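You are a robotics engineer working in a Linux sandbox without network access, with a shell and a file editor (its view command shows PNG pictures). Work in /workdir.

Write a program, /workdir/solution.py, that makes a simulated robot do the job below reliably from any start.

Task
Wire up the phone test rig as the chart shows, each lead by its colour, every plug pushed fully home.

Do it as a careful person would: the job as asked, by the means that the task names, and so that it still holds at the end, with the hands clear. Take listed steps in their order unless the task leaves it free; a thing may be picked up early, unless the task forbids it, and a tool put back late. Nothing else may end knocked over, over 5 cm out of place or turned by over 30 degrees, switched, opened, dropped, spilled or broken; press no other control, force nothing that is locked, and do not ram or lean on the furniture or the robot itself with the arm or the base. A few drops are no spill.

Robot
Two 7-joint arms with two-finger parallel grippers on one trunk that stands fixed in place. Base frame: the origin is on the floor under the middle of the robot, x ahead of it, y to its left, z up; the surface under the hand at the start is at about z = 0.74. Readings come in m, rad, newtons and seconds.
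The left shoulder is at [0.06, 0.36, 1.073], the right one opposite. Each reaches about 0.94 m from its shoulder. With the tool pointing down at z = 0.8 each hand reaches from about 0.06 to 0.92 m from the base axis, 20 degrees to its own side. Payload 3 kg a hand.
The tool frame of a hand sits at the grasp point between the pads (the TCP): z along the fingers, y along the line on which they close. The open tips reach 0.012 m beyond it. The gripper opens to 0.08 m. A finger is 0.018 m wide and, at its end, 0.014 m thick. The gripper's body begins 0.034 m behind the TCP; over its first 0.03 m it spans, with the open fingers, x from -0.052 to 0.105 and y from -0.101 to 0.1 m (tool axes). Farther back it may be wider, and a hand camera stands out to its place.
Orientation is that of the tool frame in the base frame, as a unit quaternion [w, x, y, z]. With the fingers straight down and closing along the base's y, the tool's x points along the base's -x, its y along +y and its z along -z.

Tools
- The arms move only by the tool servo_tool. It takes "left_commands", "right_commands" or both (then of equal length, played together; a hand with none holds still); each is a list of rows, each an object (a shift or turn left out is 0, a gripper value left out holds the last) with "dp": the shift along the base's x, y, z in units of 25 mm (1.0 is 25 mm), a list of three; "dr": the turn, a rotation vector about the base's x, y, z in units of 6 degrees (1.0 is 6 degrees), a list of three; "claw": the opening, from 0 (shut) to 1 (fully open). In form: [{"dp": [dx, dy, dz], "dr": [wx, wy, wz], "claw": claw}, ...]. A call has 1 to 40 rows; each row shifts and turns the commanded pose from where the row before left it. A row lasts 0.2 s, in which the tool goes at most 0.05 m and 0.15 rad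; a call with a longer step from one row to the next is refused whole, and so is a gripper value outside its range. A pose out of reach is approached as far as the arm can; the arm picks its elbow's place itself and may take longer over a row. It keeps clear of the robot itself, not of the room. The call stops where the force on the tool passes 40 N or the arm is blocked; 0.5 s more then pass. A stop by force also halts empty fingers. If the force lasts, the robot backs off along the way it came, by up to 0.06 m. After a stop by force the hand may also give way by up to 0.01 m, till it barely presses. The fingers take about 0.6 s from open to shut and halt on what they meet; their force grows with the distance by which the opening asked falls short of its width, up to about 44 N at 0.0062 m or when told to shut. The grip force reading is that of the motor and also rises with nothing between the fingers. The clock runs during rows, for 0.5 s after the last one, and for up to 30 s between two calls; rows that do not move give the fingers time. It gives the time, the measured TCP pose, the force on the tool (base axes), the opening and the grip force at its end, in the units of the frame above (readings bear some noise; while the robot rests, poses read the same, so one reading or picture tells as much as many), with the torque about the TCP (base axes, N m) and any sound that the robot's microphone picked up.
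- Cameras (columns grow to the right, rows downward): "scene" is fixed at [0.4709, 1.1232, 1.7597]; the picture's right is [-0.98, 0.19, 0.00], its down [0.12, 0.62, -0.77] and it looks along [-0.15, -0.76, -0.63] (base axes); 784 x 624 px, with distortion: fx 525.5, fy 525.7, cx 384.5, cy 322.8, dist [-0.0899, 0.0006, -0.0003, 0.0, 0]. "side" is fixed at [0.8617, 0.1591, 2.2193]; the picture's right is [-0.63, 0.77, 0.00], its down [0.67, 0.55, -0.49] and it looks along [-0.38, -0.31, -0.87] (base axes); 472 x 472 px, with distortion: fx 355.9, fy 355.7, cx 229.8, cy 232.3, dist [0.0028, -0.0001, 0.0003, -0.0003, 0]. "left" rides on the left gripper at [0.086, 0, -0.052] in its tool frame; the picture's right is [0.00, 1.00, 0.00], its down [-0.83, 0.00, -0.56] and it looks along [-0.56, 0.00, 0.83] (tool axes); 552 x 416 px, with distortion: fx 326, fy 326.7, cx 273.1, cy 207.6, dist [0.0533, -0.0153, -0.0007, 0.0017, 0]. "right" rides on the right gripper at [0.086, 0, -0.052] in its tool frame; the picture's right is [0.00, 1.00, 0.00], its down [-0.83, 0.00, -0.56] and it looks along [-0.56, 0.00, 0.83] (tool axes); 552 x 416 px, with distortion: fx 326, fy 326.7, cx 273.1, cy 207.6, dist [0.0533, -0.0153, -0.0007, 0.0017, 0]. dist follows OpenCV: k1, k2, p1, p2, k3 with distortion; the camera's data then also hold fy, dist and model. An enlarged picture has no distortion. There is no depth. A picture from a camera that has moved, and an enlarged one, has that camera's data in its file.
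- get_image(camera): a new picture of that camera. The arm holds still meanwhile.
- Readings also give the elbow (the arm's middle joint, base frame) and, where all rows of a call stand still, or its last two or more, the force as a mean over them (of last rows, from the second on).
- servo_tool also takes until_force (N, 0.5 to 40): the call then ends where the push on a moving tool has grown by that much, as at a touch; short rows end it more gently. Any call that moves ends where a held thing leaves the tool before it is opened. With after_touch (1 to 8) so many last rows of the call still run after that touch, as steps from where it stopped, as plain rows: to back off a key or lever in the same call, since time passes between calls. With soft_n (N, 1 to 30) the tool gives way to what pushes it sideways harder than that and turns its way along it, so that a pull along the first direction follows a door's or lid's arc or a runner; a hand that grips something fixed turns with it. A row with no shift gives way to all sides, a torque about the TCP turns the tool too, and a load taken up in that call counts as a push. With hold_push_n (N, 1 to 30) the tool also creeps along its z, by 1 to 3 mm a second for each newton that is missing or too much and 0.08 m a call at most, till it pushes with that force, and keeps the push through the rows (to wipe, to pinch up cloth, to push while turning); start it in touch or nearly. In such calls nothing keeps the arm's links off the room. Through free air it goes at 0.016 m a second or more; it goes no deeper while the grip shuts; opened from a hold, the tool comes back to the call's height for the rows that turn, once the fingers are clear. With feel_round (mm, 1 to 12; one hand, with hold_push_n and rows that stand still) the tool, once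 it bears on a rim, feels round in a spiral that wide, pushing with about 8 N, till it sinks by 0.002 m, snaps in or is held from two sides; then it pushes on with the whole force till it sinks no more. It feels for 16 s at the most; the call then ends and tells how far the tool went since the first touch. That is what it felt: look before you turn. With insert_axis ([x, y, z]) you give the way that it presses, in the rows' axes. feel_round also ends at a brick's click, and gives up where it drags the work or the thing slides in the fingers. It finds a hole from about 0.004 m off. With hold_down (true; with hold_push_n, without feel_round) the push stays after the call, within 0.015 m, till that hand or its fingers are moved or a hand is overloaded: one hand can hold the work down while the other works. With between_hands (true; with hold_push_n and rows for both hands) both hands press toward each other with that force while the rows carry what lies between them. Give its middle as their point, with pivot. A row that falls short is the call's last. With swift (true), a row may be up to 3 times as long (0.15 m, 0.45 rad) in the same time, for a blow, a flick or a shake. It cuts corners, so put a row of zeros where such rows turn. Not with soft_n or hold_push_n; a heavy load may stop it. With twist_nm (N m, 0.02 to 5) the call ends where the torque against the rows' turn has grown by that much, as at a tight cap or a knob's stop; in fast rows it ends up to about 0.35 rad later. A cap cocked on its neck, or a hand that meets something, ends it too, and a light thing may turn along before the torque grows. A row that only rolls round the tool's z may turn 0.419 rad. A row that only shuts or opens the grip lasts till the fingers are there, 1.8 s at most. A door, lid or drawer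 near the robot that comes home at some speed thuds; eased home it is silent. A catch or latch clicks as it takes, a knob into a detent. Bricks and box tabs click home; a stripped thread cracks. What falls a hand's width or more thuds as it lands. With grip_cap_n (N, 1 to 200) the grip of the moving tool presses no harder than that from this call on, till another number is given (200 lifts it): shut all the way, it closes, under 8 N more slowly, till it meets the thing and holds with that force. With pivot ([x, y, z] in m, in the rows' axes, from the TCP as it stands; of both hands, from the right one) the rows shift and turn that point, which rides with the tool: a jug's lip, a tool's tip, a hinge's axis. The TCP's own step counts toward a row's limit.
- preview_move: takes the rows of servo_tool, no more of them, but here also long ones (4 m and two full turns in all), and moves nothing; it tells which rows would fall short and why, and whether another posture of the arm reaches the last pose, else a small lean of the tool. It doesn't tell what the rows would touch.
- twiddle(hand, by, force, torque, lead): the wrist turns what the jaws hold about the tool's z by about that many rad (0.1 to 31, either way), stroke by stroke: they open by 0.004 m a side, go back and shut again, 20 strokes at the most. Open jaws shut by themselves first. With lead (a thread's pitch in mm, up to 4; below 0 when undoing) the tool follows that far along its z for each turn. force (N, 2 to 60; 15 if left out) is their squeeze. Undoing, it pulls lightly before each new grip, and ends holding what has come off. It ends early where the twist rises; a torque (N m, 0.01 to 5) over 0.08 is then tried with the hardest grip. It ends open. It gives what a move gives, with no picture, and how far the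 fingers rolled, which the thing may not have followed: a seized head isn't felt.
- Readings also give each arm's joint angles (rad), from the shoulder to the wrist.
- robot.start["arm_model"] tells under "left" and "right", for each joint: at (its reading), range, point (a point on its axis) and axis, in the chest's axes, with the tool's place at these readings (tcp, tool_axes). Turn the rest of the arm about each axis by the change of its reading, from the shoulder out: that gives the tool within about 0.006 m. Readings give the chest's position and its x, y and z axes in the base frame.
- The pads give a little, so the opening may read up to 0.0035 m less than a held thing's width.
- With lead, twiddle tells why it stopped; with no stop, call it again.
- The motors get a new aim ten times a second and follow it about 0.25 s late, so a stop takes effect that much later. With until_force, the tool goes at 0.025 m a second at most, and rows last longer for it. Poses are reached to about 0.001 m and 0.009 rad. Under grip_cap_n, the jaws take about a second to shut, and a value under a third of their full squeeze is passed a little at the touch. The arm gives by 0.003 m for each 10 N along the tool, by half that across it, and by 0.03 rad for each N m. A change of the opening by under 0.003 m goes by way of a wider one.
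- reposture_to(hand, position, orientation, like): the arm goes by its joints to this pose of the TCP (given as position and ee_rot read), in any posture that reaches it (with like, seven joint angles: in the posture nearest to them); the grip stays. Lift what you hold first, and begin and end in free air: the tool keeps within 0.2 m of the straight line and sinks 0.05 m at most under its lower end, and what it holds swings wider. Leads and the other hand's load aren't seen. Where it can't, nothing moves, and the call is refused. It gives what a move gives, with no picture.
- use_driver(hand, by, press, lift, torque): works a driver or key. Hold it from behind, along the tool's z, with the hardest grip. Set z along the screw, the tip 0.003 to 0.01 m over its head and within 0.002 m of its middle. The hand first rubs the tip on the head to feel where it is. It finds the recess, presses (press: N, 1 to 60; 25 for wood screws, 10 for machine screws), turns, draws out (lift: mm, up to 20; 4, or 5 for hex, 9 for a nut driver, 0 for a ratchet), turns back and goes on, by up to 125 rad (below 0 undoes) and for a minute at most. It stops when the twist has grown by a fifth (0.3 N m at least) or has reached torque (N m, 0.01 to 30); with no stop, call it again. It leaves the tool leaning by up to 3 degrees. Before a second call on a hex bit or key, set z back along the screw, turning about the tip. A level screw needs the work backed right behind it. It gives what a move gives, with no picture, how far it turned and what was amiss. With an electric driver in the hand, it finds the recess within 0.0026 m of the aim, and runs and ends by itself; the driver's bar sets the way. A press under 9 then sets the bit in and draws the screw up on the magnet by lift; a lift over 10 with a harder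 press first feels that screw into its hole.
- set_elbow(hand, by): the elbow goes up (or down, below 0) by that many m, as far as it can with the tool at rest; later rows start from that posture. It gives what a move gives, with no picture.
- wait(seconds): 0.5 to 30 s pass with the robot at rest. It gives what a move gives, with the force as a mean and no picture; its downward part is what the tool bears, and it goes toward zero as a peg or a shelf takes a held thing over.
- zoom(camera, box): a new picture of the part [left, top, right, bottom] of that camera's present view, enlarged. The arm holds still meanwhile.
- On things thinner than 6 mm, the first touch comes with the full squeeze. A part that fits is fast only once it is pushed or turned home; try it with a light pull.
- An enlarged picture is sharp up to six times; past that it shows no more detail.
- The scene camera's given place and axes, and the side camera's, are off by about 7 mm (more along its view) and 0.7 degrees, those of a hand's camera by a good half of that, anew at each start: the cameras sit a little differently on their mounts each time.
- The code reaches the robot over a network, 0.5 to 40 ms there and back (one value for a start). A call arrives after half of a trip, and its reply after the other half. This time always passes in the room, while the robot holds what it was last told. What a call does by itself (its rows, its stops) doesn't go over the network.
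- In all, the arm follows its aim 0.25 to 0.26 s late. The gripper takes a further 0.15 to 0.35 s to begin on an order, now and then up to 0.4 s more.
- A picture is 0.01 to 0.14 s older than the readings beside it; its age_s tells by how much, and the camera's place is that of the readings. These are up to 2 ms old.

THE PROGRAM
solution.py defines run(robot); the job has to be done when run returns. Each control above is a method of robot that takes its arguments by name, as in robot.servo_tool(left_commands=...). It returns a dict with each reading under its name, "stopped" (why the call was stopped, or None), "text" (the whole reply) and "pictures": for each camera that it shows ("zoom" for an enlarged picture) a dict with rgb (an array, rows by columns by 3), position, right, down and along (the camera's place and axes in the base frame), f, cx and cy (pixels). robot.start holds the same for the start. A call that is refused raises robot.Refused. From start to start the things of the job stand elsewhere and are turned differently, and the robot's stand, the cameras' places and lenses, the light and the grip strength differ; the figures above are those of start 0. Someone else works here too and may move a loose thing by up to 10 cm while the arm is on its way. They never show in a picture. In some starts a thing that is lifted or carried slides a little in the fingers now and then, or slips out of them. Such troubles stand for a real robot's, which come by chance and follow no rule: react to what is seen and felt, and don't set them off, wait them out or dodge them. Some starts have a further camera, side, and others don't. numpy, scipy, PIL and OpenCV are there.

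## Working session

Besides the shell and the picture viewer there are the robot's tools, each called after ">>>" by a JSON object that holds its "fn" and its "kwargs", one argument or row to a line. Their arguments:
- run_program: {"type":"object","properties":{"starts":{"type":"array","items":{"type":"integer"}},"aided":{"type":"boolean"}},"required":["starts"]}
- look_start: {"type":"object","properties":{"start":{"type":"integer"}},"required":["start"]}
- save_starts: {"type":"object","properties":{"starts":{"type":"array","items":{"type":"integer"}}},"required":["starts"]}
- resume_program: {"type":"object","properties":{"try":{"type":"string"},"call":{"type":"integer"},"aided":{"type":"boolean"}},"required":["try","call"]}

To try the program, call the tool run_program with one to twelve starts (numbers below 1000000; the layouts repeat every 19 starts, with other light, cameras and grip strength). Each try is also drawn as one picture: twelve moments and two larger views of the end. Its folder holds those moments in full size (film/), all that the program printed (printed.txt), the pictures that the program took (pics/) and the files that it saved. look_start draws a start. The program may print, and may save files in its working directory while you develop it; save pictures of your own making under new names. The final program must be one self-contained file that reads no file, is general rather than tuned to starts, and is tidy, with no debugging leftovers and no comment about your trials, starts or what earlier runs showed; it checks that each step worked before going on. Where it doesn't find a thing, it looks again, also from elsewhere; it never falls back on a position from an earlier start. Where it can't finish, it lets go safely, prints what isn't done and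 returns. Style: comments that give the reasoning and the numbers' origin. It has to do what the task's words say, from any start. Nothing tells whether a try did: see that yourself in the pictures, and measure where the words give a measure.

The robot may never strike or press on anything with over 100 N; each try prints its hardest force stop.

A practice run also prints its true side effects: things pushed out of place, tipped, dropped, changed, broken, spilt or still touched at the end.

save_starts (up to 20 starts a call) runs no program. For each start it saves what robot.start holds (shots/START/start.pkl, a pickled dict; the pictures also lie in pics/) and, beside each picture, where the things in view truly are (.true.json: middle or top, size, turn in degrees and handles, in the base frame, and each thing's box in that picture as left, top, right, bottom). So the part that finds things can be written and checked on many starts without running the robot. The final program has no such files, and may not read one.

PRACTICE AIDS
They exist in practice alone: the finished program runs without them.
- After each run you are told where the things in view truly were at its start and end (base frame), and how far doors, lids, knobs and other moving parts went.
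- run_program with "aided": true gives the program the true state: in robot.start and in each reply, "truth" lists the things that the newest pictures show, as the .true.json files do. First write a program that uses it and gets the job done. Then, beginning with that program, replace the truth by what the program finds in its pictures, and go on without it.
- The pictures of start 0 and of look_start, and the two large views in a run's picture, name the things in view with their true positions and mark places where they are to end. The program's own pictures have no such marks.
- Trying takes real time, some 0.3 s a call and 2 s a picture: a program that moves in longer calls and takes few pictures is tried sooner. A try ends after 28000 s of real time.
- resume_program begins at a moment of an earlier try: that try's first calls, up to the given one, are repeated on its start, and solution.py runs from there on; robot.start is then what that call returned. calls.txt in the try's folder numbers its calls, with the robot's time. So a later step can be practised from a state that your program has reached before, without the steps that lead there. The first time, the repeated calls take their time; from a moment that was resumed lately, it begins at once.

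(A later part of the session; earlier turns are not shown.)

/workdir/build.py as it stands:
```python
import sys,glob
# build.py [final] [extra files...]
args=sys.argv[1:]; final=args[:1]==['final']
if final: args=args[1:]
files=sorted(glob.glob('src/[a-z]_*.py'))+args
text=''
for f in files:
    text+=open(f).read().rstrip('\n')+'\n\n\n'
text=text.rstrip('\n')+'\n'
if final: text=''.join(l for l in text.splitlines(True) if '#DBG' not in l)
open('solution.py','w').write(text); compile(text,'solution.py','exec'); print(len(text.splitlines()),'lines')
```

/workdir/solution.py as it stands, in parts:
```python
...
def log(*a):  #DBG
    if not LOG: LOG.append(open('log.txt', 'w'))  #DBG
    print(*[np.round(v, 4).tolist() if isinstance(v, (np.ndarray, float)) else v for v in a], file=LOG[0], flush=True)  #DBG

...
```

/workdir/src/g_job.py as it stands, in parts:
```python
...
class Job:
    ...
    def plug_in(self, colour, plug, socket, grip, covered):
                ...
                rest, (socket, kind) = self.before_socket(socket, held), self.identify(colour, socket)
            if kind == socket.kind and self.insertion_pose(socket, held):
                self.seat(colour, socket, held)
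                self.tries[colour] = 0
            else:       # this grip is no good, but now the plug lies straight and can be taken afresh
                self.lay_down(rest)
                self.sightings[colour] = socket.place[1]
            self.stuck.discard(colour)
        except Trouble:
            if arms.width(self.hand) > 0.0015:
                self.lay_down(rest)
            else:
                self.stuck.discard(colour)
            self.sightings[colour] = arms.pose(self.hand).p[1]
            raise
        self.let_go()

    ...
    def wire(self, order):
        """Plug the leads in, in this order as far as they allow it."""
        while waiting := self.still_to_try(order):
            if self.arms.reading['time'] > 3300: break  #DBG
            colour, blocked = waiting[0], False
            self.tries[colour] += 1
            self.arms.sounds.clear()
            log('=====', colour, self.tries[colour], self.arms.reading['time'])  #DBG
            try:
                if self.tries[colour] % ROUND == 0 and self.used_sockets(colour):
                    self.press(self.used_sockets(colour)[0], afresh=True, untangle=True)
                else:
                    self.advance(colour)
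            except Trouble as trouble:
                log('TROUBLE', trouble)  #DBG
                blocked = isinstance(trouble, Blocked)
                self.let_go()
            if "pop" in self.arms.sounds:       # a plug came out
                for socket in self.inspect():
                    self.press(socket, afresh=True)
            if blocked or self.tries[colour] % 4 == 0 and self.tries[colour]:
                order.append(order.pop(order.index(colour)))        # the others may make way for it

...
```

>>> {"fn": "run_program", "kwargs": {
  "starts": [202,210]
}}

```text
start 202: the program ran to its end; ended at 189 s after 96 calls; force stops 0; side effects: none; picture: runs/034_start202/film.png
truly, at the start (base frame, m): black test lead middle [0.371, 0.337, 0.742]; black plug middle [0.475, 0.406, 0.745], turned -66.0 degrees; black plug middle [0.492, 0.368, 0.745], turned -66.0 degrees; red test lead middle [0.349, 0.234, 0.742]; red plug middle [0.447, 0.31, 0.745], turned -62.0 degrees; red plug middle [0.467, 0.273, 0.745], turned -62.0 degrees; yellow test lead middle [0.366, 0.171, 0.742]; yellow plug middle [0.478, 0.225, 0.745], turned -74.0 degrees; yellow plug middle [0.49, 0.184, 0.745], turned -74.0 degrees; green test lead middle [0.407, 0.072, 0.744]; green plug middle [0.524, 0.119, 0.745], turned -78.0 degrees; green plug middle [0.53, 0.077, 0.746], turned -74.0 degrees; blue test lead middle [0.373, 0.073, 0.747]; blue plug middle [0.491, 0.045, 0.746], turned 81.0 degrees; blue plug middle [0.475, 0.012, 0.746], turned 59.0 degrees; pink test lead middle [0.435, 0.024, 0.743]
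truly, at the end (base frame, m): black test lead middle [0.371, 0.337, 0.742]; black plug middle [0.475, 0.406, 0.745], turned -66.0 degrees; black plug middle [0.492, 0.368, 0.745], turned -66.0 degrees; red test lead middle [0.349, 0.234, 0.742]; red plug middle [0.447, 0.31, 0.745], turned -62.0 degrees; red plug middle [0.467, 0.273, 0.745], turned -62.0 degrees; yellow test lead middle [0.366, 0.171, 0.742]; yellow plug middle [0.478, 0.225, 0.745], turned -74.0 degrees; yellow plug middle [0.49, 0.184, 0.745], turned -74.0 degrees; green test lead middle [0.407, 0.072, 0.744]; green plug middle [0.524, 0.119, 0.745], turned -78.0 degrees; green plug middle [0.53, 0.077, 0.746], turned -74.0 degrees; blue test lead middle [0.373, 0.073, 0.747]; blue plug middle [0.491, 0.045, 0.746], turned 81.0 degrees; blue plug middle [0.475, 0.012, 0.746], turned 59.0 degrees; pink test lead middle [0.435, 0.024, 0.743]
right True [-0.12  -0.391  0.089] -0.0
right True [-0.121 -0.599  0.089] 0.0
left True [-0.12  -0.049  0.091] -0.0
left True [-0.12  -0.3    0.091] -0.0

start 210: the program ran to its end; ended at 184 s after 92 calls; force stops 0; side effects: none; picture: runs/034_start210/film.png
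truly, at the start (base frame, m): black test lead middle [0.568, 0.457, 0.742]; black plug middle [0.686, 0.497, 0.745], turned -81.0 degrees; black plug middle [0.693, 0.456, 0.745], turned -81.0 degrees; red test lead middle [0.5, 0.352, 0.742]; red plug middle [0.623, 0.375, 0.745], turned -89.0 degrees; red plug middle [0.624, 0.333, 0.745], turned -89.0 degrees; yellow test lead middle [0.553, 0.225, 0.743]; yellow plug middle [0.657, 0.295, 0.745], turned -67.0 degrees; yellow plug middle [0.676, 0.25, 0.745], turned -68.0 degrees; green test lead middle [0.545, 0.258, 0.745]; green plug middle [0.643, 0.181, 0.746], turned 56.0 degrees; green plug middle [0.614, 0.164, 0.745], turned 30.0 degrees; blue test lead middle [0.542, 0.005, 0.743]; blue plug middle [0.642, 0.075, 0.746], turned -64.0 degrees; blue plug middle [0.661, 0.038, 0.746], turned -64.0 degrees; pink test lead middle [0.552, -0.041, 0.743]
truly, at the end (base frame, m): black test lead middle [0.568, 0.457, 0.742]; black plug middle [0.686, 0.497, 0.745], turned -81.0 degrees; black plug middle [0.693, 0.456, 0.745], turned -81.0 degrees; red test lead middle [0.5, 0.352, 0.742]; red plug middle [0.623, 0.375, 0.745], turned -89.0 degrees; red plug middle [0.624, 0.333, 0.745], turned -89.0 degrees; yellow test lead middle [0.553, 0.225, 0.743]; yellow plug middle [0.657, 0.295, 0.745], turned -67.0 degrees; yellow plug middle [0.676, 0.25, 0.745], turned -68.0 degrees; green test lead middle [0.545, 0.258, 0.745]; green plug middle [0.643, 0.181, 0.746], turned 56.0 degrees; green plug middle [0.614, 0.164, 0.745], turned 30.0 degrees; blue test lead middle [0.542, 0.005, 0.743]; blue plug middle [0.642, 0.075, 0.746], turned -64.0 degrees; blue plug middle [0.661, 0.038, 0.746], turned -64.0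 degrees; pink test lead middle [0.552, -0.041, 0.743]
right True [-0.119 -0.39   0.089] -0.0
right True [-0.119 -0.601  0.09 ] -0.0
left True [-0.12  -0.049  0.09 ] 0.0
left True [-0.12 -0.3   0.09] -0.0
```

```bash
cd /workdir; grep -c "stopped\|out of reach" runs/034_*/log.txt; grep "stopped\|out of reach" runs/034_*/log.txt | cut -c1-200 | head; python3 build.py; rm -rf src_035; cp -r src src_035
```

```text
runs/034_start202/log.txt:0
runs/034_start210/log.txt:0
1838 lines
```

>>> {"fn": "run_program", "kwargs": {
  "starts": [210,206]
}}

```text
start 210: the program ran to its end; ended at 1787 s after 962 calls; force stops 0; side effects: none; picture: runs/035_start210/film.png
truly, at the start (base frame, m): black test lead middle [0.568, 0.457, 0.742]; black plug middle [0.686, 0.497, 0.745], turned -81.0 degrees; black plug middle [0.693, 0.456, 0.745], turned -81.0 degrees; red test lead middle [0.5, 0.352, 0.742]; red plug middle [0.623, 0.375, 0.745], turned -89.0 degrees; red plug middle [0.624, 0.333, 0.745], turned -89.0 degrees; yellow test lead middle [0.553, 0.225, 0.743]; yellow plug middle [0.657, 0.295, 0.745], turned -67.0 degrees; yellow plug middle [0.676, 0.25, 0.745], turned -68.0 degrees; green test lead middle [0.545, 0.258, 0.745]; green plug middle [0.643, 0.181, 0.746], turned 56.0 degrees; green plug middle [0.614, 0.164, 0.745], turned 30.0 degrees; blue test lead middle [0.542, 0.005, 0.743]; blue plug middle [0.642, 0.075, 0.746], turned -64.0 degrees; blue plug middle [0.661, 0.038, 0.746], turned -64.0 degrees; pink test lead middle [0.552, -0.041, 0.743]
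truly, at the end (base frame, m): black test lead middle [0.66, 0.318, 0.765]; black plug middle [0.752, 0.185, 0.776], turned -90.0 degrees; black plug middle [0.752, 0.444, 0.776], turned -90.0 degrees; red test lead middle [0.643, 0.331, 0.758]; red plug middle [0.752, 0.406, 0.776], turned -90.0 degrees; red plug middle [0.752, 0.333, 0.776], turned -90.0 degrees; yellow test lead middle [0.636, 0.222, 0.758]; yellow plug middle [0.753, 0.295, 0.776], turned -90.0 degrees; yellow plug middle [0.752, 0.147, 0.776], turned -90.0 degrees; green test lead middle [0.647, 0.178, 0.761]; green plug middle [0.752, 0.257, 0.776], turned 90.0 degrees; green plug middle [0.752, 0.109, 0.776], turned 89.0 degrees; blue test lead middle [0.65, 0.007, 0.757]; blue plug middle [0.751, -0.073, 0.776], turned -90.0 degrees; blue plug middle [0.751, 0.071, 0.776], turned -90.0 degrees; pink test lead middle [0.665, -0.006, 0.789]
All 18 plugs are home as the chart shows.

start 206: the program ran to its end; ended at 2024 s after 1085 calls; force stops 1, the hardest at 40 N; side effects: none; picture: runs/035_start206/film.png
truly, at the start (base frame, m): black test lead middle [0.455, 0.372, 0.742]; black plug middle [0.539, 0.463, 0.745], turned -52.0 degrees; black plug middle [0.566, 0.43, 0.745], turned -54.0 degrees; red test lead middle [0.378, 0.289, 0.743]; red plug middle [0.493, 0.314, 0.746], turned -89.0 degrees; red plug middle [0.503, 0.303, 0.745], turned -77.0 degrees; yellow test lead middle [0.408, 0.222, 0.742]; yellow plug middle [0.532, 0.222, 0.745], turned -100.0 degrees; yellow plug middle [0.525, 0.181, 0.745], turned -100.0 degrees; green test lead middle [0.409, 0.125, 0.742]; green plug middle [0.531, 0.149, 0.745], turned -89.0 degrees; green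 plug middle [0.532, 0.107, 0.745], turned -89.0 degrees; blue test lead middle [0.373, 0.022, 0.744]; blue plug middle [0.491, 0.07, 0.746], turned -75.0 degrees; blue plug middle [0.491, 0.03, 0.746], turned -77.0 degrees; pink test lead middle [0.38, -0.045, 0.744]
truly, at the end (base frame, m): black test lead middle [0.529, 0.264, 0.77]; black plug middle [0.603, 0.394, 0.776], turned -90.0 degrees; black plug middle [0.603, 0.135, 0.776], turned -90.0 degrees; red test lead middle [0.482, 0.316, 0.757]; red plug middle [0.603, 0.356, 0.776], turned -90.0 degrees; red plug middle [0.603, 0.283, 0.776], turned -90.0 degrees; yellow test lead middle [0.485, 0.168, 0.759]; yellow plug middle [0.603, 0.245, 0.776], turned -90.0 degrees; yellow plug middle [0.603, 0.097, 0.776], turned -90.0 degrees; green test lead middle [0.488, 0.124, 0.757]; green plug middle [0.603, 0.207, 0.776], turned -90.0 degrees; green plug middle [0.602, 0.059, 0.776], turned -90.0 degrees; blue test lead middle [0.485, -0.051, 0.759]; blue plug middle [0.601, 0.021, 0.776], turned -90.0 degrees; blue plug middle [0.601, -0.123, 0.776], turned -90.0 degrees; pink test lead middle [0.485, -0.088, 0.758]
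All 18 plugs are home as the chart shows.
```

```bash
cd /workdir; python3 summ.py 035 '*' 2>&1 | sed 's/ <bright>//g' | cut -c1-300; grep -c "NOTE bright" runs/035_*/log.txt; for s in 210 206; do grep CHECK runs/035_start$s/log.txt | tail -18 | awk '{printf "%s %s %s%s%s | ", $4,$5,$6,$7,$8} END{print ""}'; grep CLOSE runs/035_start$s/log.txt | awk '{printf "%s:%.2f ", substr($2,1,3),$3} END{print ""}'; done
```

```text
## 035_start206 All 18 plugs are home as the chart shows. E33
  orange@41: g0.2 OK | g0.1 OK
  red@150: g38.0H P4 | g3.4H OK | g2.5H OK
  yellow@277: g1.2 OK | g35.3H P2 | g33.0H P3 | g3.8H OK
  pink@431: g2.3 OK | g3.4 q0.14 OK
  blue@517: g1.8 <landed 0.011 m too high> | g0.0 P2 | g0.1 OK | g0.6 OK
  green@666: g0.4 OK | unseen P6 <shake off> 40N | g0.1 OK
  white@959: g0.0 OK | g16.3 P4 <shake off> | g7.8 P4 | g0.2 OK
  purple@1175: g2.1 OK | g10.2H P10 <shake off> | g5.0H <stop held thing left tool; command> | g4.2H OK E
  press@1379: ~HUB_12V ok E
## 035_start210 All 18 plugs are home as the chart shows. E4
  purple@132: g0.0 OK | g0.1 OK
  orange@215: g0.0 OK | g0.0 OK
  green@485: g39.3H P29 <green cable cannot be reached>
  pink@498: g2.3 OK | unseen P5 | g3.4 OK
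  white@747: g0.1 OK | g2.6 OK <shake off> <shake off> <shake off>
  green@909: g44.7H P33 <green cable cannot be reached> | g44.6H P31 <green cable cannot be reached> | g44.7H P34 <green cable cannot be reached> | g44.6H P35 <green cable cannot be reached> | g44.0H P34 <green cable cannot be reached> | g43.8H P33 | g6.0H OK | g0.0 OK
  press@1142: ~HUB_12V ok
runs/035_start206/log.txt:2
runs/035_start210/log.txt:12
black 0.62 [0.7,-0.7,0.3] | red 0.64 [1.2,-0.8,-0.3] | red 0.62 [0.7,-1.0,-0.6] | yellow 0.59 [0.2,-0.8,0.0] | green 0.62 [0.8,-0.8,-0.6] | black 0.61 [0.2,-0.8,-0.3] | yellow 0.63 [0.3,-0.5,0.0] | green 0.59 [1.2,-0.5,-0.6] | blue 0.46 [0.5,-1.3,-1.1] | pink 0.59 [-0.3,-0.2,0.3] | white 0.72 [-0.2,0.0,0.3] | blue 0.6 [-0.2,0.0,-0.9] | pink 0.56 [-0.3,0.3,-0.3] | purple 0.67 [-0.3,0.2,-0.3] | orange 0.67 [-0.3,-0.2,-0.3] | white 0.4 [0.3,1.0,2.0] | purple 0.59 [-0.2,-0.2,0.0] | orange 0.65 [-0.2,0.0,-0.3] | 
red:0.88 red:0.87 pur:0.81 pur:0.83 ora:0.90 ora:0.91 yel:0.90 yel:0.90 bla:0.66 bla:0.64 gre:0.89 pin:0.77 pin:0.77 blu:0.88 blu:0.88 whi:0.69 whi:0.51 gre:0.88 gre:0.89 gre:0.88 gre:0.88 gre:0.88 gre:0.89 gre:0.90 gre:0.87 
black 0.62 [1.0,0.5,0.0] | red 0.64 [1.3,0.5,-0.3] | red 0.61 [0.8,-0.2,0.3] | yellow 0.59 [0.3,0.5,0.3] | green 0.55 [1.3,0.3,0.3] | black 0.61 [0.8,0.2,0.3] | yellow 0.62 [0.8,0.7,0.6] | green 0.6 [1.3,0.5,-0.3] | blue 0.49 [0.8,-0.3,-1.1] | pink 0.58 [0.2,0.8,0.3] | white 0.7 [0.3,0.8,0.3] | blue 0.61 [0.2,0.3,-0.6] | pink 0.58 [0.2,0.8,-0.3] | purple 0.68 [0.2,0.7,-0.3] | orange 0.59 [0.2,0.2,-0.6] | white 0.38 [0.3,2.0,1.4] | purple 0.66 [0.2,0.7,0.3] | orange 0.6 [0.2,0.5,-0.3] | 
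ora:0.83 ora:0.89 red:0.79 red:0.82 red:0.86 yel:0.90 yel:0.88 yel:0.90 yel:0.89 pin:0.77 pin:0.41 blu:0.85 blu:0.85 blu:0.87 blu:0.81 gre:0.84 gre:0.84 bla:0.63 bla:0.74 whi:0.72 whi:0.54 whi:0.82 whi:0.79 pur:0.84 pur:0.84 pur:0.76 pur:0.82 
```

```bash
cd /workdir; python3 build.py final; awk 'length>120{print FILENAME": "FNR": "length}' solution.py; grep -n "DBG\|pickle\|open(\|\.tag\|[^.]log(\|truth\|\.calls\|frame_known" solution.py; python3 - <<'E'
import ast,re,collections,builtins,symtable
t=open('/workdir/solution.py').read(); tree=ast.parse(t)
names=collections.Counter(re.findall(r'[A-Za-z_]\w*',t)); defs=set()
for n in ast.walk(tree):
    if isinstance(n,(ast.FunctionDef,ast.ClassDef)): defs.add(n.name)
    if isinstance(n,ast.Name) and isinstance(n.ctx,ast.Store): defs.add(n.id)
    if isinstance(n,ast.Attribute) and isinstance(n.ctx,ast.Store): defs.add(n.attr)
    if isinstance(n,ast.alias): defs.add(n.asname or n.name)
    if isinstance(n,ast.arg): defs.add(n.arg)
print('once:',[d for d in defs if names[d]==1])
ns={}; exec(compile(t,'s','exec'),ns)
def walk(tab):
    for s in tab.get_symbols():
        if s.is_global() and s.is_referenced() and s.get_name() not in ns and not hasattr(builtins,s.get_name()): print('undefined',s.get_name(),tab.get_name())
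        if tab.get_type()=='function' and s.is_local() and not s.is_referenced() and not any(s.get_name() in [x.get_name() for x in c.get_symbols()] for c in allk(tab)) and s.get_name() not in('_','self'): print('unused',s.get_name(),tab.get_name())
    for c in tab.get_children(): walk(c)
def allk(tab):
    for c in tab.get_children():
        yield c; yield from allk(c)
walk(symtable.symtable(t,'s','exec'))
attrs={n.attr for n in ast.walk(tree) if isinstance(n,ast.Attribute) and isinstance(n.ctx,ast.Load) and isinstance(n.value,ast.Name) and n.value.id in('self','arms','job','bench')}
print('attrs not defined:',[a for a in attrs if a not in defs])
E
grep -n -i "start [0-9]\|trial\|earlier run\|layout\|tried\|showed" solution.py; md5sum solution.py; cp solution.py sol_036_final.py
```

```text
1779 lines
once: ['__matmul__']
undefined name top
undefined kind top
undefined width top
undefined height top
undefined tip top
undefined outline top
undefined low top
undefined high top
undefined i top
undefined socket top
unused .0 genexpr
unused z socket_template
unused y socket_template
unused .0 genexpr
unused view sockets_in
unused reach calibrate
unused found calibrate
unused .0 genexpr
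unused .0 genexpr
unused hand waypoints
unused .0 genexpr
unused first servo
unused .0 genexpr
unused distance calibrate_cameras
unused angles calibrate_cameras
unused stands find_rig
unused back find_rig
unused outward find_rig
unused .0 genexpr
unused depth plug_outline
unused axis finger_crossings
unused rays finger_crossings
unused .0 genexpr
unused ys on_front
unused z on_front
unused .0 genexpr
unused .0 genexpr
unused .0 genexpr
unused .0 genexpr
unused axis fit_plug
unused near fit_plug
unused .0 genexpr
unused away cable
unused .0 genexpr
unused colour course
unused .0 genexpr
unused some genexpr
unused hidden lying_on
unused across prism
unused opening hand_shape
unused .0 genexpr
unused possible plan_pull
unused .0 genexpr
unused .0 genexpr
unused box read_chart
unused .0 genexpr
unused .0 genexpr
unused colour used_sockets
unused .0 genexpr
unused seated loose_plugs
unused .0 genexpr
unused .0 genexpr
unused .0 genexpr
unused .0 genexpr
unused .0 genexpr
unused start find
unused .0 genexpr
unused .0 genexpr
unused .0 genexpr
unused .0 genexpr
unused trouble press
attrs not defined: []
bae3a72840bafc4e6467756ef6e6f8dd  solution.py
```

```bash
cd /workdir; python3 - <<'E'
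def sub(f,a,b):
    t=open(f).read(); assert t.count(a)==1,(f,a,t.count(a)); open(f,'w').write(t.replace(a,b))
sub('src/g_job.py',"""        except Trouble as trouble:
            log('TROUBLE', trouble)  #DBG
            if socket.name not in self.plugged:""","""        except Trouble:
            log('TROUBLE', __import__('sys').exc_info()[1])  #DBG
            if socket.name not in self.plugged:""")
E
python3 build.py final; python3 - <<'E'
import ast
tree=ast.parse(open('/workdir/solution.py').read())
for f in ast.walk(tree):
    if isinstance(f,ast.FunctionDef):
        st={n.id for n in ast.walk(f) if isinstance(n,ast.Name) and isinstance(n.ctx,ast.Store)}|{a.arg for a in ast.walk(f) if isinstance(a,ast.arg)}|{h.name for h in ast.walk(f) if isinstance(h,ast.ExceptHandler) and h.name}
        ld={n.id for n in ast.walk(f) if isinstance(n,ast.Name) and isinstance(n.ctx,ast.Load)}
        if st-ld-{'_','self'}: print(f.name,st-ld-{'_','self'})
E
grep -n -B3 -A3 "^$" solution.py | grep -c . >/dev/null; python3 - <<'E'
import re
t=open('/workdir/solution.py').read()
print('triple blank:',len(re.findall(r'\n\n\n\n',t)),'trailing ws:',len(re.findall(r' +\n',t)))
E
sed -n 1,24p solution.py; grep -n -A16 "def close_map" solution.py; grep -n -A30 "def shake_off" solution.py;  md5sum solution.py; cp solution.py sol_036_final.py; rm -rf src_036; cp -r src src_036
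```

```text
1779 lines
triple blank: 0 trailing ws: 0
"""Wire up the phone test rig as its chart shows.

1. The two hand cameras are calibrated on the rig's own sockets, and the chart is read.
2. Plug by plug: one hand finds the plug from above and picks it up, the other hand's camera
   measures from the side how it sits in the fingers, and it is felt into its socket until it
   snaps home. A plug that lies under other leads is first drawn clear by its cable, and a flat
   one that is picked up on its edge is rolled over by the other hand. After each release the
   hand looks at its own fingers, so that it carries no cable away.
3. All plugs are inspected and pushed home once more, and both hands are raised clear.

Places are in the bench frame (metres): the origin lies on the bench under the leftmost socket, x
points into the instruments, y to the left and z up. Loose plugs therefore have x < 0.
"""
from collections import Counter, defaultdict, namedtuple
from contextlib import suppress
from itertools import accumulate, product

import cv2
import numpy as np
from scipy.optimize import least_squares
from scipy.spatial.transform import Rotation

# ---------------------------------------------------------------------------------------------
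# The equipment. Sizes are the parts' own, measured in calibrated close-up pictures.
1265:    def close_map(self, place, reach=0.065, level=PLUG_LEVEL):
1266-        """A map from straight above, so that raised cables show where they really are."""
1267-        foot = np.array([min(place[0], -0.028), place[1], level])
1268-        for lean in np.radians(range(0, 30, 4)):        # close to the robot it has to lean away
1269-            pose = Pose(foot, turned(lean * Y)) @ camera_at(0.165 * Z, camera_ahead(0, LOOK_TILT))
1270-            if self.arms.span(self.hand, pose) > LEAST_SPAN + 0.015:
1271-                break
1272-        self.travel(pose, opening=FULL_OPENING)
1273-        self.arms.mind_elbows()
1274-        view = self.arms.look(self.hand, [*place, level], 1.4)
1275-        # White and pink, a third brighter than the bench, would burn out; the whole picture is exposed less.
1276-        if np.median(view.rgb) > 255 / 1.35:
1277-            view = self.arms.look(self.hand)
1278-        return BenchMap(view, self.arms.pose(self.hand), self.arms.width(self.hand), place, reach, 0.0005, level)
1279-
1280-    def course_of(self, colour, bench, cable):
1281-        """A traced cable in space. Two more views, at right angles, show its height however it runs."""
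1368:    def shake_off(self, first_side, turn_ahead):
1369-        """Slide a cable off the ledge behind a pad: slacken it, then sweep the open hand both ways."""
1370-        spot = self.at_height(min(self.arms.pose(self.hand).p[2], 0.07))
1371-        spot.p[0] = -0.12 if turn_ahead else np.clip(spot.p[0], -0.12, SHOW_X)
1372-        self.carry_toward(spot)
1373-        if turn_ahead:      # the sweep then runs along the cases, where it has the most room
1374-            spot = Pose(spot.p + 0.005 * Z, camera_ahead(0, LOOK_TILT))
1375-            self.carry_toward(spot)
1376-        self.arms.set_fingers(self.hand, 0.05)
1377-        for side in (first_side, -first_side, 0):
1378-            end = spot.shifted(0.09 * side * spot.r[:, 1])
1379-            self.carry_toward(end.shifted(min(0, SHOW_X - end.p[0]) * X))
1380-
1381-    def let_go(self):
1382-        """Open the fingers a little and rise to travel height, with no cable caught on them."""
1383-        if self.maybe_caught:
1384-            if self.arms.width(self.hand) < 0.02:
1385-                self.arms.set_fingers(self.hand, self.arms.width(self.hand) + 0.008)
1386-            for turn_ahead, side in product((False, True), (1, -1)):
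1387-                if not self.feel_to(self.at_height(TRAVEL_Z)) and self.fingers_bare():
1388-                    break
1389-                self.shake_off(side, turn_ahead)
1390-            else:
1391-                self.feel_to(self.at_height(TRAVEL_Z))
1392-        self.maybe_caught = False
1393-
1394-    def lay_down(self, tool):
1395-        """Lay what is held down at this tool pose, or as near to it as its cable allows."""
1396-        here = self.arms.pose(self.hand)
1397-        if here.p[0] > SHOW_X and here.p[2] > 0.025:
1398-            self.feel_to(here.shifted((SHOW_X - here.p[0]) * X))
c429a6355a7509c1765074c863bc93fa  solution.py
```

>>> {"fn": "run_program", "kwargs": {
  "starts": [212,213,214,215,216,217,218,219,220,221,222,223]
}}

```text
start 212: the program ran to its end; ended at 1763 s after 901 calls; force stops 0; side effects: none; picture: runs/036_start212/film.png
truly, at the start (base frame, m): black test lead middle [0.344, 0.182, 0.742]; black plug middle [0.466, 0.202, 0.745], turned -90.0 degrees; black plug middle [0.466, 0.16, 0.745], turned -90.0 degrees; red test lead middle [0.484, 0.297, 0.742]; red plug middle [0.602, 0.256, 0.745], turned -119.0 degrees; red plug middle [0.581, 0.219, 0.745], turned -119.0 degrees; yellow test lead middle [0.431, 0.078, 0.742]; yellow plug middle [0.547, 0.127, 0.745], turned -76.0 degrees; yellow plug middle [0.554, 0.086, 0.745], turned -77.0 degrees; green test lead middle [0.42, 0.01, 0.742]; green plug middle [0.54, 0.038, 0.745], turned -86.0 degrees; green plug middle [0.545, -0.004, 0.745], turned -91.0 degrees; blue test lead middle [0.502, -0.13, 0.746]; blue plug middle [0.607, -0.068, 0.746], turned -72.0 degrees; blue plug middle [0.62, -0.108, 0.746], turned -72.0 degrees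; pink test lead middle [0.414, -0.115, 0.742]
truly, at the end (base frame, m): black test lead middle [0.552, 0.164, 0.763]; black plug middle [0.653, 0.294, 0.776], turned -90.0 degrees; black plug middle [0.652, 0.035, 0.776], turned -90.0 degrees; red test lead middle [0.532, 0.224, 0.758]; red plug middle [0.653, 0.256, 0.776], turned -90.0 degrees; red plug middle [0.653, 0.183, 0.776], turned -90.0 degrees; yellow test lead middle [0.536, 0.07, 0.757]; yellow plug middle [0.653, 0.145, 0.776], turned -90.0 degrees; yellow plug middle [0.652, -0.003, 0.776], turned -90.0 degrees; green test lead middle [0.539, 0.05, 0.761]; green plug middle [0.652, 0.107, 0.776], turned -90.0 degrees; green plug middle [0.652, -0.041, 0.776], turned -90.0 degrees; blue test lead middle [0.536, -0.165, 0.761]; blue plug middle [0.651, -0.079, 0.776], turned -90.0 degrees; blue plug middle [0.651, -0.223, 0.776], turned -90.0 degrees; pink test lead middle [0.535, -0.182, 0.76]
All 18 plugs are home as the chart shows.

start 213: the program ran to its end; ended at 1617 s after 825 calls; force stops 0; side effects: none; picture: runs/036_start213/film.png
truly, at the start (base frame, m): black test lead middle [0.334, 0.281, 0.742]; black plug middle [0.455, 0.251, 0.745], turned -114.0 degrees; black plug middle [0.438, 0.213, 0.745], turned -114.0 degrees; red test lead middle [0.435, 0.181, 0.742]; red plug middle [0.561, 0.175, 0.745], turned -108.0 degrees; red plug middle [0.548, 0.135, 0.745], turned -108.0 degrees; yellow test lead middle [0.292, -0.074, 0.741]; yellow plug middle [0.414, -0.045, 0.745], turned -87.0 degrees; yellow plug middle [0.416, -0.087, 0.745], turned -87.0 degrees; green test lead middle [0.449, 0.059, 0.742]; green plug middle [0.571, 0.085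, 0.745], turned -88.0 degrees; green plug middle [0.573, 0.043, 0.745], turned -88.0 degrees; blue test lead middle [0.402, -0.157, 0.742]; blue plug middle [0.52, -0.129, 0.746], turned -83.0 degrees; blue plug middle [0.525, -0.17, 0.746], turned -84.0 degrees; pink test lead middle [0.41, -0.224, 0.742]
truly, at the end (base frame, m): black test lead middle [0.502, 0.106, 0.762]; black plug middle [0.603, 0.244, 0.776], turned -90.0 degrees; black plug middle [0.602, -0.015, 0.776], turned -90.0 degrees; red test lead middle [0.482, 0.164, 0.757]; red plug middle [0.603, 0.206, 0.776], turned -90.0 degrees; red plug middle [0.602, 0.133, 0.776], turned -90.0 degrees; yellow test lead middle [0.497, 0.022, 0.761]; yellow plug middle [0.602, -0.053, 0.776], turned -91.0 degrees; yellow plug middle [0.602, 0.095, 0.776], turned -90.0 degrees; green test lead middle [0.507, 0.001, 0.758]; green plug middle [0.602, -0.091, 0.776], turned -90.0 degrees; green plug middle [0.602, 0.057, 0.776], turned -90.0 degrees; blue test lead middle [0.487, -0.214, 0.76]; blue plug middle [0.601, -0.129, 0.776], turned -90.0 degrees; blue plug middle [0.601, -0.273, 0.776], turned -90.0 degrees; pink test lead middle [0.487, -0.23, 0.758]
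All 18 plugs are home as the chart shows.

start 214: the program ran to its end; ended at 2037 s after 1039 calls; force stops 0; side effects: none; picture: runs/036_start214/film.png
truly, at the start (base frame, m): black test lead middle [0.433, 0.444, 0.742]; black plug middle [0.557, 0.455, 0.745], turned -94.0 degrees; black plug middle [0.553, 0.413, 0.745], turned -94.0 degrees; red test lead middle [0.416, 0.334, 0.742]; red plug middle [0.539, 0.322, 0.745], turned -105.0 degrees; red plug middle [0.528, 0.282, 0.745], turned -105.0 degrees; yellow test lead middle [0.49, 0.218, 0.742]; yellow plug middle [0.607, 0.259, 0.745], turned -81.0 degrees; yellow plug middle [0.614, 0.217, 0.745], turned -81.0 degrees; green test lead middle [0.448, 0.142, 0.742]; green plug middle [0.57, 0.165, 0.745], turned -89.0 degrees; green plug middle [0.57, 0.123, 0.745], turned -89.0 degrees; blue test lead middle [0.478, 0.013, 0.745]; blue plug middle [0.592, 0.033, 0.746], turned -99.0 degrees; blue plug middle [0.604, -0.009, 0.746], turned -93.0 degrees; pink test lead middle [0.472, -0.022, 0.744]
truly, at the end (base frame, m): black test lead middle [0.561, 0.268, 0.764]; black plug middle [0.653, 0.135, 0.776], turned -90.0 degrees; black plug middle [0.653, 0.394, 0.776], turned -90.0 degrees; red test lead middle [0.544, 0.28, 0.757]; red plug middle [0.653, 0.356, 0.776], turned -90.0 degrees; red plug middle [0.653, 0.283, 0.776], turned -90.0 degrees; yellow test lead middle [0.538, 0.158, 0.76]; yellow plug middle [0.653, 0.245, 0.776], turned -90.0 degrees; yellow plug middle [0.653, 0.097, 0.776], turned -90.0 degrees; green test lead middle [0.537, 0.142, 0.756]; green plug middle [0.653, 0.207, 0.776], turned -90.0 degrees; green plug middle [0.653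, 0.059, 0.776], turned -90.0 degrees; blue test lead middle [0.535, -0.053, 0.758]; blue plug middle [0.651, 0.021, 0.776], turned -90.0 degrees; blue plug middle [0.651, -0.123, 0.776], turned -90.0 degrees; pink test lead middle [0.535, -0.088, 0.76]
All 18 plugs are home as the chart shows.

start 215: the program ran to its end; ended at 1604 s after 821 calls; force stops 0; side effects: none; picture: runs/036_start215/film.png
truly, at the start (base frame, m): black test lead middle [0.418, 0.422, 0.742]; black plug middle [0.531, 0.372, 0.745], turned -123.0 degrees; black plug middle [0.508, 0.337, 0.745], turned -123.0 degrees; red test lead middle [0.426, 0.285, 0.742]; red plug middle [0.549, 0.27, 0.745], turned -107.0 degrees; red plug middle [0.537, 0.23, 0.745], turned -107.0 degrees; yellow test lead middle [0.496, 0.251, 0.747]; yellow plug middle [0.62, 0.253, 0.746], turned -102.0 degrees; yellow plug middle [0.611, 0.212, 0.745], turned -102.0 degrees; green test lead middle [0.479, 0.147, 0.742]; green plug middle [0.603, 0.157, 0.745], turned -95.0 degrees; green plug middle [0.599, 0.115, 0.745], turned -95.0 degrees; blue test lead middle [0.455, -0.066, 0.743]; blue plug middle [0.569, -0.015, 0.746], turned -71.0 degrees; blue plug middle [0.577, -0.061, 0.746], turned -82.0 degrees; pink test lead middle [0.456, -0.103, 0.743]
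truly, at the end (base frame, m): black test lead middle [0.552, 0.215, 0.763]; black plug middle [0.653, 0.344, 0.776], turned -90.0 degrees; black plug middle [0.652, 0.085, 0.776], turned -90.0 degrees; red test lead middle [0.532, 0.267, 0.758]; red plug middle [0.653, 0.233, 0.776], turned -90.0 degrees; yellow test lead middle [0.546, 0.105, 0.77]; yellow plug middle [0.653, 0.047, 0.776], turned -90.0 degrees; yellow plug middle [0.653, 0.195, 0.776], turned -90.0 degrees; green test lead middle [0.538, 0.092, 0.762]; green plug middle [0.653, 0.157, 0.776], turned -90.0 degrees; green plug middle [0.652, 0.009, 0.776], turned -90.0 degrees; blue test lead middle [0.536, -0.111, 0.76]; blue plug middle [0.651, -0.029, 0.776], turned -90.0 degrees; blue plug middle [0.651, -0.173, 0.776], turned -90.0 degrees; pink test lead middle [0.535, -0.141, 0.761]; pink plug middle [0.651, -0.067, 0.776], turned -90.0 degrees
All 18 plugs are home as the chart shows.

start 216: the program ran to its end; ended at 1849 s after 921 calls; force stops 0; side effects: none; picture: runs/036_start216/film.png
truly, at the start (base frame, m): black test lead middle [0.445, 0.458, 0.742]; black plug middle [0.569, 0.453, 0.745], turned -102.0 degrees; black plug middle [0.56, 0.412, 0.745], turned -102.0 degrees; red test lead middle [0.369, 0.283, 0.742]; red plug middle [0.491, 0.304, 0.745], turned -90.0 degrees; red plug middle [0.491, 0.262, 0.745], turned -90.0 degrees; yellow test lead middle [0.499, 0.286, 0.744]; yellow plug middle [0.615, 0.326, 0.745], turned -81.0 degrees; yellow plug middle [0.622, 0.285, 0.745], turned -81.0 degrees; green test lead middle [0.472, 0.171, 0.742]; green plug middle [0.587, 0.217, 0.745], turned -78.0 degrees; green plug middle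 [0.596, 0.176, 0.745], turned -78.0 degrees; blue test lead middle [0.5, 0.076, 0.742]; blue plug middle [0.622, 0.097, 0.746], turned -90.0 degrees; blue plug middle [0.621, 0.055, 0.746], turned -90.0 degrees; pink test lead middle [0.424, -0.023, 0.743]
truly, at the end (base frame, m): black test lead middle [0.552, 0.315, 0.761]; black plug middle [0.653, 0.444, 0.776], turned -90.0 degrees; black plug middle [0.653, 0.185, 0.776], turned -90.0 degrees; red test lead middle [0.538, 0.363, 0.757]; red plug middle [0.653, 0.333, 0.776], turned -90.0 degrees; red plug middle [0.653, 0.406, 0.776], turned -90.0 degrees; yellow test lead middle [0.552, 0.222, 0.759]; yellow plug middle [0.653, 0.147, 0.776], turned -90.0 degrees; yellow plug middle [0.653, 0.295, 0.776], turned -89.0 degrees; green test lead middle [0.536, 0.182, 0.757]; green plug middle [0.653, 0.257, 0.776], turned -90.0 degrees; green plug middle [0.653, 0.109, 0.776], turned -90.0 degrees; blue test lead middle [0.538, -0.016, 0.76]; blue plug middle [0.651, 0.071, 0.776], turned -90.0 degrees; blue plug middle [0.651, -0.073, 0.776], turned -90.0 degrees; pink test lead middle [0.536, -0.042, 0.757]
All 18 plugs are home as the chart shows.

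start 217: the program ran to its end; ended at 2058 s after 1078 calls; force stops 0; side effects: none; picture: runs/036_start217/film.png
truly, at the start (base frame, m): black test lead middle [0.359, 0.308, 0.742]; black plug middle [0.448, 0.394, 0.745], turned -55.0 degrees; black plug middle [0.471, 0.36, 0.745], turned -55.0 degrees; red test lead middle [0.464, 0.34, 0.746]; red plug middle [0.585, 0.329, 0.745], turned -102.0 degrees; red plug middle [0.577, 0.288, 0.745], turned -102.0 degrees; yellow test lead middle [0.439, 0.189, 0.742]; yellow plug middle [0.558, 0.226, 0.745], turned -83.0 degrees; yellow plug middle [0.563, 0.184, 0.745], turned -83.0 degrees; green test lead middle [0.493, 0.069, 0.742]; green plug middle [0.607, 0.12, 0.745], turned -76.0 degrees; green plug middle [0.617, 0.079, 0.745], turned -76.0 degrees; blue test lead middle [0.426, -0.017, 0.742]; blue plug middle [0.534, 0.041, 0.746], turned -72.0 degrees; blue plug middle [0.547, 0.001, 0.746], turned -72.0 degrees; pink test lead middle [0.423, -0.118, 0.743]
truly, at the end (base frame, m): black test lead middle [0.552, 0.264, 0.766]; black plug middle [0.652, 0.394, 0.776], turned -90.0 degrees; black plug middle [0.652, 0.135, 0.776], turned -90.0 degrees; red test lead middle [0.533, 0.326, 0.759]; red plug middle [0.652, 0.356, 0.776], turned -90.0 degrees; red plug middle [0.652, 0.283, 0.776], turned -90.0 degrees; yellow test lead middle [0.537, 0.171, 0.756]; yellow plug middle [0.652, 0.245, 0.776], turned -90.0 degrees; yellow plug middle [0.652, 0.097, 0.776], turned -90.0 degrees; green test lead middle [0.535, 0.135, 0.76]; green plug middle [0.652, 0.207, 0.776], turned -90.0 degrees; green plug middle [0.653, 0.059, 0.776], turned -90.0 degrees; blue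 test lead middle [0.55, -0.052, 0.76]; blue plug middle [0.651, -0.123, 0.776], turned -90.0 degrees; blue plug middle [0.651, 0.021, 0.776], turned -90.0 degrees; pink test lead middle [0.535, -0.093, 0.758]
All 18 plugs are home as the chart shows.

start 218: the program ran to its end; ended at 1910 s after 994 calls; force stops 0; side effects: none; picture: runs/036_start218/film.png
truly, at the start (base frame, m): black test lead middle [0.592, 0.417, 0.742]; black plug middle [0.706, 0.368, 0.745], turned -123.0 degrees; black plug middle [0.683, 0.333, 0.745], turned -123.0 degrees; red test lead middle [0.528, 0.275, 0.742]; red plug middle [0.653, 0.27, 0.745], turned -102.0 degrees; red plug middle [0.644, 0.229, 0.745], turned -102.0 degrees; yellow test lead middle [0.56, 0.13, 0.742]; yellow plug middle [0.68, 0.165, 0.745], turned -84.0 degrees; yellow plug middle [0.684, 0.123, 0.745], turned -84.0 degrees; green test lead middle [0.54, 0.029, 0.742]; green plug middle [0.656, 0.074, 0.745], turned -79.0 degrees; green plug middle [0.664, 0.032, 0.745], turned -79.0 degrees; blue test lead middle [0.579, -0.067, 0.743]; blue plug middle [0.689, -0.016, 0.746], turned -70.0 degrees; blue plug middle [0.699, -0.042, 0.746], turned -75.0 degrees; pink test lead middle [0.548, -0.124, 0.743]
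truly, at the end (base frame, m): black test lead middle [0.654, 0.204, 0.763]; black plug middle [0.753, 0.344, 0.776], turned -90.0 degrees; black plug middle [0.753, 0.085, 0.776], turned -90.0 degrees; red test lead middle [0.632, 0.268, 0.757]; red plug middle [0.753, 0.306, 0.776], turned -90.0 degrees; red plug middle [0.753, 0.233, 0.776], turned -90.0 degrees; yellow test lead middle [0.636, 0.121, 0.757]; yellow plug middle [0.753, 0.195, 0.776], turned -90.0 degrees; yellow plug middle [0.752, 0.047, 0.776], turned -90.0 degrees; green test lead middle [0.636, 0.082, 0.76]; green plug middle [0.752, 0.157, 0.776], turned -90.0 degrees; green plug middle [0.752, 0.009, 0.776], turned -90.0 degrees; blue test lead middle [0.642, -0.126, 0.76]; blue plug middle [0.751, -0.029, 0.776], turned -90.0 degrees; blue plug middle [0.751, -0.173, 0.776], turned -90.0 degrees; pink test lead middle [0.636, -0.139, 0.756]
All 18 plugs are home as the chart shows.

start 219: the program ran to its end; ended at 1884 s after 984 calls; force stops 0; side effects: none; picture: runs/036_start219/film.png
truly, at the start (base frame, m): black test lead middle [0.547, 0.261, 0.742]; black plug middle [0.655, 0.323, 0.745], turned -70.0 degrees; black plug middle [0.67, 0.283, 0.745], turned -70.0 degrees; red test lead middle [0.463, 0.184, 0.742]; red plug middle [0.586, 0.2, 0.745], turned -92.0 degrees; red plug middle [0.584, 0.158, 0.745], turned -92.0 degrees; yellow test lead middle [0.489, 0.091, 0.743]; yellow plug middle [0.614, 0.101, 0.745], turned -98.0 degrees; yellow plug middle [0.608, 0.059, 0.745], turned -93.0 degrees; green test lead middle [0.561, 0.051, 0.742]; green plug middle [0.671, 0.072, 0.745], turned -100.0 degrees; green plug middle [0.693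, 0.024, 0.745], turned -94.0 degrees; blue test lead middle [0.599, -0.039, 0.742]; blue plug middle [0.719, -0.009, 0.746], turned -86.0 degrees; blue plug middle [0.722, -0.051, 0.746], turned -86.0 degrees; pink test lead middle [0.532, -0.18, 0.742]
truly, at the end (base frame, m): black test lead middle [0.659, 0.167, 0.767]; black plug middle [0.752, 0.035, 0.776], turned -91.0 degrees; black plug middle [0.753, 0.294, 0.776], turned -90.0 degrees; red test lead middle [0.642, 0.198, 0.755]; red plug middle [0.753, 0.183, 0.776], turned -90.0 degrees; red plug middle [0.753, 0.256, 0.776], turned -90.0 degrees; yellow test lead middle [0.68, 0.124, 0.771]; yellow plug middle [0.753, 0.145, 0.776], turned -90.0 degrees; yellow plug middle [0.752, -0.003, 0.776], turned -90.0 degrees; green test lead middle [0.636, 0.032, 0.758]; green plug middle [0.753, 0.107, 0.776], turned -90.0 degrees; green plug middle [0.752, -0.041, 0.776], turned -90.0 degrees; blue test lead middle [0.645, -0.148, 0.76]; blue plug middle [0.751, -0.223, 0.776], turned -90.0 degrees; blue plug middle [0.751, -0.079, 0.776], turned -90.0 degrees; pink test lead middle [0.636, -0.192, 0.758]
All 18 plugs are home as the chart shows.

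start 220: the program ran to its end; ended at 1930 s after 1056 calls; force stops 0; side effects: none; picture: runs/036_start220/film.png
truly, at the start (base frame, m): black test lead middle [0.449, 0.301, 0.742]; black plug middle [0.575, 0.302, 0.745], turned -95.0 degrees; black plug middle [0.566, 0.274, 0.745], turned -91.0 degrees; red test lead middle [0.44, 0.253, 0.755]; red plug middle [0.552, 0.203, 0.745], turned -172.0 degrees; red plug middle [0.538, 0.18, 0.745], turned -29.0 degrees; yellow test lead middle [0.476, 0.086, 0.742]; yellow plug middle [0.596, 0.119, 0.745], turned -85.0 degrees; yellow plug middle [0.6, 0.077, 0.745], turned -85.0 degrees; green test lead middle [0.483, 0.014, 0.742]; green plug middle [0.606, 0.035, 0.745], turned -90.0 degrees; green plug middle [0.606, -0.007, 0.745], turned -90.0 degrees; blue test lead middle [0.537, -0.119, 0.742]; blue plug middle [0.649, -0.067, 0.746], turned -75.0 degrees; blue plug middle [0.659, -0.108, 0.746], turned -75.0 degrees; pink test lead middle [0.512, -0.236, 0.746]
truly, at the end (base frame, m): black test lead middle [0.617, 0.165, 0.765]; black plug middle [0.702, 0.035, 0.776], turned -91.0 degrees; black plug middle [0.702, 0.294, 0.776], turned -90.0 degrees; red test lead middle [0.581, 0.222, 0.759]; red plug middle [0.702, 0.256, 0.776], turned -90.0 degrees; red plug middle [0.702, 0.183, 0.776], turned -90.0 degrees; yellow test lead middle [0.586, 0.07, 0.759]; yellow plug middle [0.702, 0.145, 0.776], turned -90.0 degrees; yellow plug middle [0.702, -0.003, 0.776], turned -90.0 degrees; green test lead middle [0.586, 0.036, 0.759]; green plug middle [0.702, 0.107, 0.776], turned -90.0 degrees; green plug middle [0.702, -0.041, 0.776], turned -90.0 degrees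; blue test lead middle [0.587, -0.164, 0.76]; blue plug middle [0.701, -0.079, 0.776], turned -90.0 degrees; blue plug middle [0.701, -0.223, 0.776], turned -90.0 degrees; pink test lead middle [0.585, -0.191, 0.759]
All 18 plugs are home as the chart shows.

start 221: the program ran to its end; ended at 3432 s after 1981 calls; force stops 0; side effects: none; picture: runs/036_start221/film.png
truly, at the start (base frame, m): black test lead middle [0.371, 0.337, 0.742]; black plug middle [0.475, 0.406, 0.745], turned -66.0 degrees; black plug middle [0.492, 0.368, 0.745], turned -66.0 degrees; red test lead middle [0.349, 0.234, 0.742]; red plug middle [0.447, 0.31, 0.745], turned -62.0 degrees; red plug middle [0.467, 0.274, 0.745], turned -62.0 degrees; yellow test lead middle [0.366, 0.171, 0.742]; yellow plug middle [0.478, 0.225, 0.745], turned -74.0 degrees; yellow plug middle [0.49, 0.185, 0.745], turned -74.0 degrees; green test lead middle [0.407, 0.072, 0.744]; green plug middle [0.524, 0.119, 0.745], turned -78.0 degrees; green plug middle [0.53, 0.077, 0.746], turned -74.0 degrees; blue test lead middle [0.373, 0.073, 0.747]; blue plug middle [0.491, 0.046, 0.746], turned 81.0 degrees; blue plug middle [0.475, 0.012, 0.746], turned 59.0 degrees; pink test lead middle [0.435, 0.024, 0.743]
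truly, at the end (base frame, m): black test lead middle [0.51, 0.268, 0.765]; black plug middle [0.602, 0.135, 0.776], turned -90.0 degrees; black plug middle [0.602, 0.394, 0.776], turned -90.0 degrees; red test lead middle [0.493, 0.281, 0.758]; red plug middle [0.602, 0.356, 0.776], turned -89.0 degrees; red plug middle [0.602, 0.283, 0.776], turned -91.0 degrees; yellow test lead middle [0.486, 0.171, 0.758]; yellow plug middle [0.602, 0.245, 0.776], turned -90.0 degrees; yellow plug middle [0.602, 0.097, 0.776], turned -89.0 degrees; green test lead middle [0.482, 0.049, 0.754]; green plug middle [0.451, -0.025, 0.747], turned -143.0 degrees; green plug middle [0.602, 0.059, 0.776], turned -90.0 degrees; blue test lead middle [0.502, -0.027, 0.77]; blue plug middle [0.601, 0.021, 0.776], turned 90.0 degrees; blue plug middle [0.601, -0.123, 0.776], turned 90.0 degrees; pink test lead middle [0.502, -0.047, 0.765]
Not done: the green lead is not plugged into METER V

start 222: the program ran to its end; ended at 1780 s after 932 calls; force stops 0; side effects: none; picture: runs/036_start222/film.png
truly, at the start (base frame, m): black test lead middle [0.49, 0.421, 0.742]; black plug middle [0.613, 0.401, 0.745], turned -109.0 degrees; black plug middle [0.599, 0.361, 0.745], turned -109.0 degrees; red test lead middle [0.53, 0.299, 0.742]; red plug middle [0.651, 0.325, 0.745], turned -88.0 degrees; red plug middle [0.653, 0.283, 0.745], turned -88.0 degrees; yellow test lead middle [0.474, 0.173, 0.742]; yellow plug middle [0.595, 0.2, 0.745], turned -88.0 degrees; yellow plug middle [0.597, 0.158, 0.745], turned -88.0 degrees; green test lead middle [0.534, 0.058, 0.743]; green plug middle [0.646, 0.114, 0.745], turned -73.0 degrees; green plug middle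 [0.656, 0.073, 0.745], turned -74.0 degrees; blue test lead middle [0.459, 0.005, 0.743]; blue plug middle [0.58, 0.024, 0.747], turned -92.0 degrees; blue plug middle [0.58, -0.016, 0.746], turned -95.0 degrees; pink test lead middle [0.451, -0.051, 0.755]
truly, at the end (base frame, m): black test lead middle [0.611, 0.218, 0.767]; black plug middle [0.703, 0.085, 0.776], turned -90.0 degrees; black plug middle [0.703, 0.344, 0.776], turned -90.0 degrees; red test lead middle [0.594, 0.229, 0.759]; red plug middle [0.703, 0.306, 0.776], turned -90.0 degrees; red plug middle [0.702, 0.233, 0.776], turned -90.0 degrees; yellow test lead middle [0.586, 0.121, 0.758]; yellow plug middle [0.703, 0.195, 0.776], turned -90.0 degrees; yellow plug middle [0.702, 0.047, 0.776], turned -90.0 degrees; green test lead middle [0.589, 0.065, 0.759]; green plug middle [0.703, 0.157, 0.776], turned -90.0 degrees; green plug middle [0.702, 0.009, 0.776], turned -90.0 degrees; blue test lead middle [0.597, -0.086, 0.762]; blue plug middle [0.701, -0.173, 0.776], turned -90.0 degrees; blue plug middle [0.701, -0.029, 0.776], turned -90.0 degrees; pink test lead middle [0.587, -0.138, 0.762]
All 18 plugs are home as the chart shows.

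start 223: the program ran to its end; ended at 1927 s after 994 calls; force stops 0; side effects: none; picture: runs/036_start223/film.png
truly, at the start (base frame, m): black test lead middle [0.594, 0.51, 0.742]; black plug middle [0.718, 0.513, 0.745], turned -98.0 degrees; black plug middle [0.712, 0.472, 0.745], turned -98.0 degrees; red test lead middle [0.588, 0.381, 0.742]; red plug middle [0.706, 0.422, 0.745], turned -81.0 degrees; red plug middle [0.713, 0.38, 0.745], turned -81.0 degrees; yellow test lead middle [0.578, 0.232, 0.745]; yellow plug middle [0.697, 0.282, 0.745], turned -76.0 degrees; yellow plug middle [0.698, 0.239, 0.745], turned -74.0 degrees; green test lead middle [0.565, 0.203, 0.743]; green plug middle [0.69, 0.182, 0.745], turned -105.0 degrees; green plug middle [0.671, 0.144, 0.745], turned -107.0 degrees; blue test lead middle [0.585, 0.099, 0.742]; blue plug middle [0.708, 0.088, 0.746], turned -105.0 degrees; blue plug middle [0.697, 0.048, 0.746], turned -105.0 degrees; pink test lead middle [0.495, -0.022, 0.742]
truly, at the end (base frame, m): black test lead middle [0.66, 0.318, 0.765]; black plug middle [0.753, 0.185, 0.776], turned -90.0 degrees; black plug middle [0.753, 0.444, 0.776], turned -90.0 degrees; red test lead middle [0.644, 0.33, 0.758]; red plug middle [0.753, 0.406, 0.776], turned -90.0 degrees; red plug middle [0.753, 0.333, 0.776], turned -90.0 degrees; yellow test lead middle [0.636, 0.22, 0.759]; yellow plug middle [0.753, 0.295, 0.776], turned -90.0 degrees; yellow plug middle [0.753, 0.147, 0.776], turned -90.0 degrees; green test lead middle [0.638, 0.169, 0.757]; green plug middle [0.752, 0.257, 0.776], turned -90.0 degrees; green plug middle [0.752, 0.109, 0.776], turned -90.0 degrees; blue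 test lead middle [0.646, 0.001, 0.761]; blue plug middle [0.751, -0.073, 0.776], turned -90.0 degrees; blue plug middle [0.751, 0.071, 0.776], turned -90.0 degrees; pink test lead middle [0.636, -0.039, 0.758]
All 18 plugs are home as the chart shows.
```

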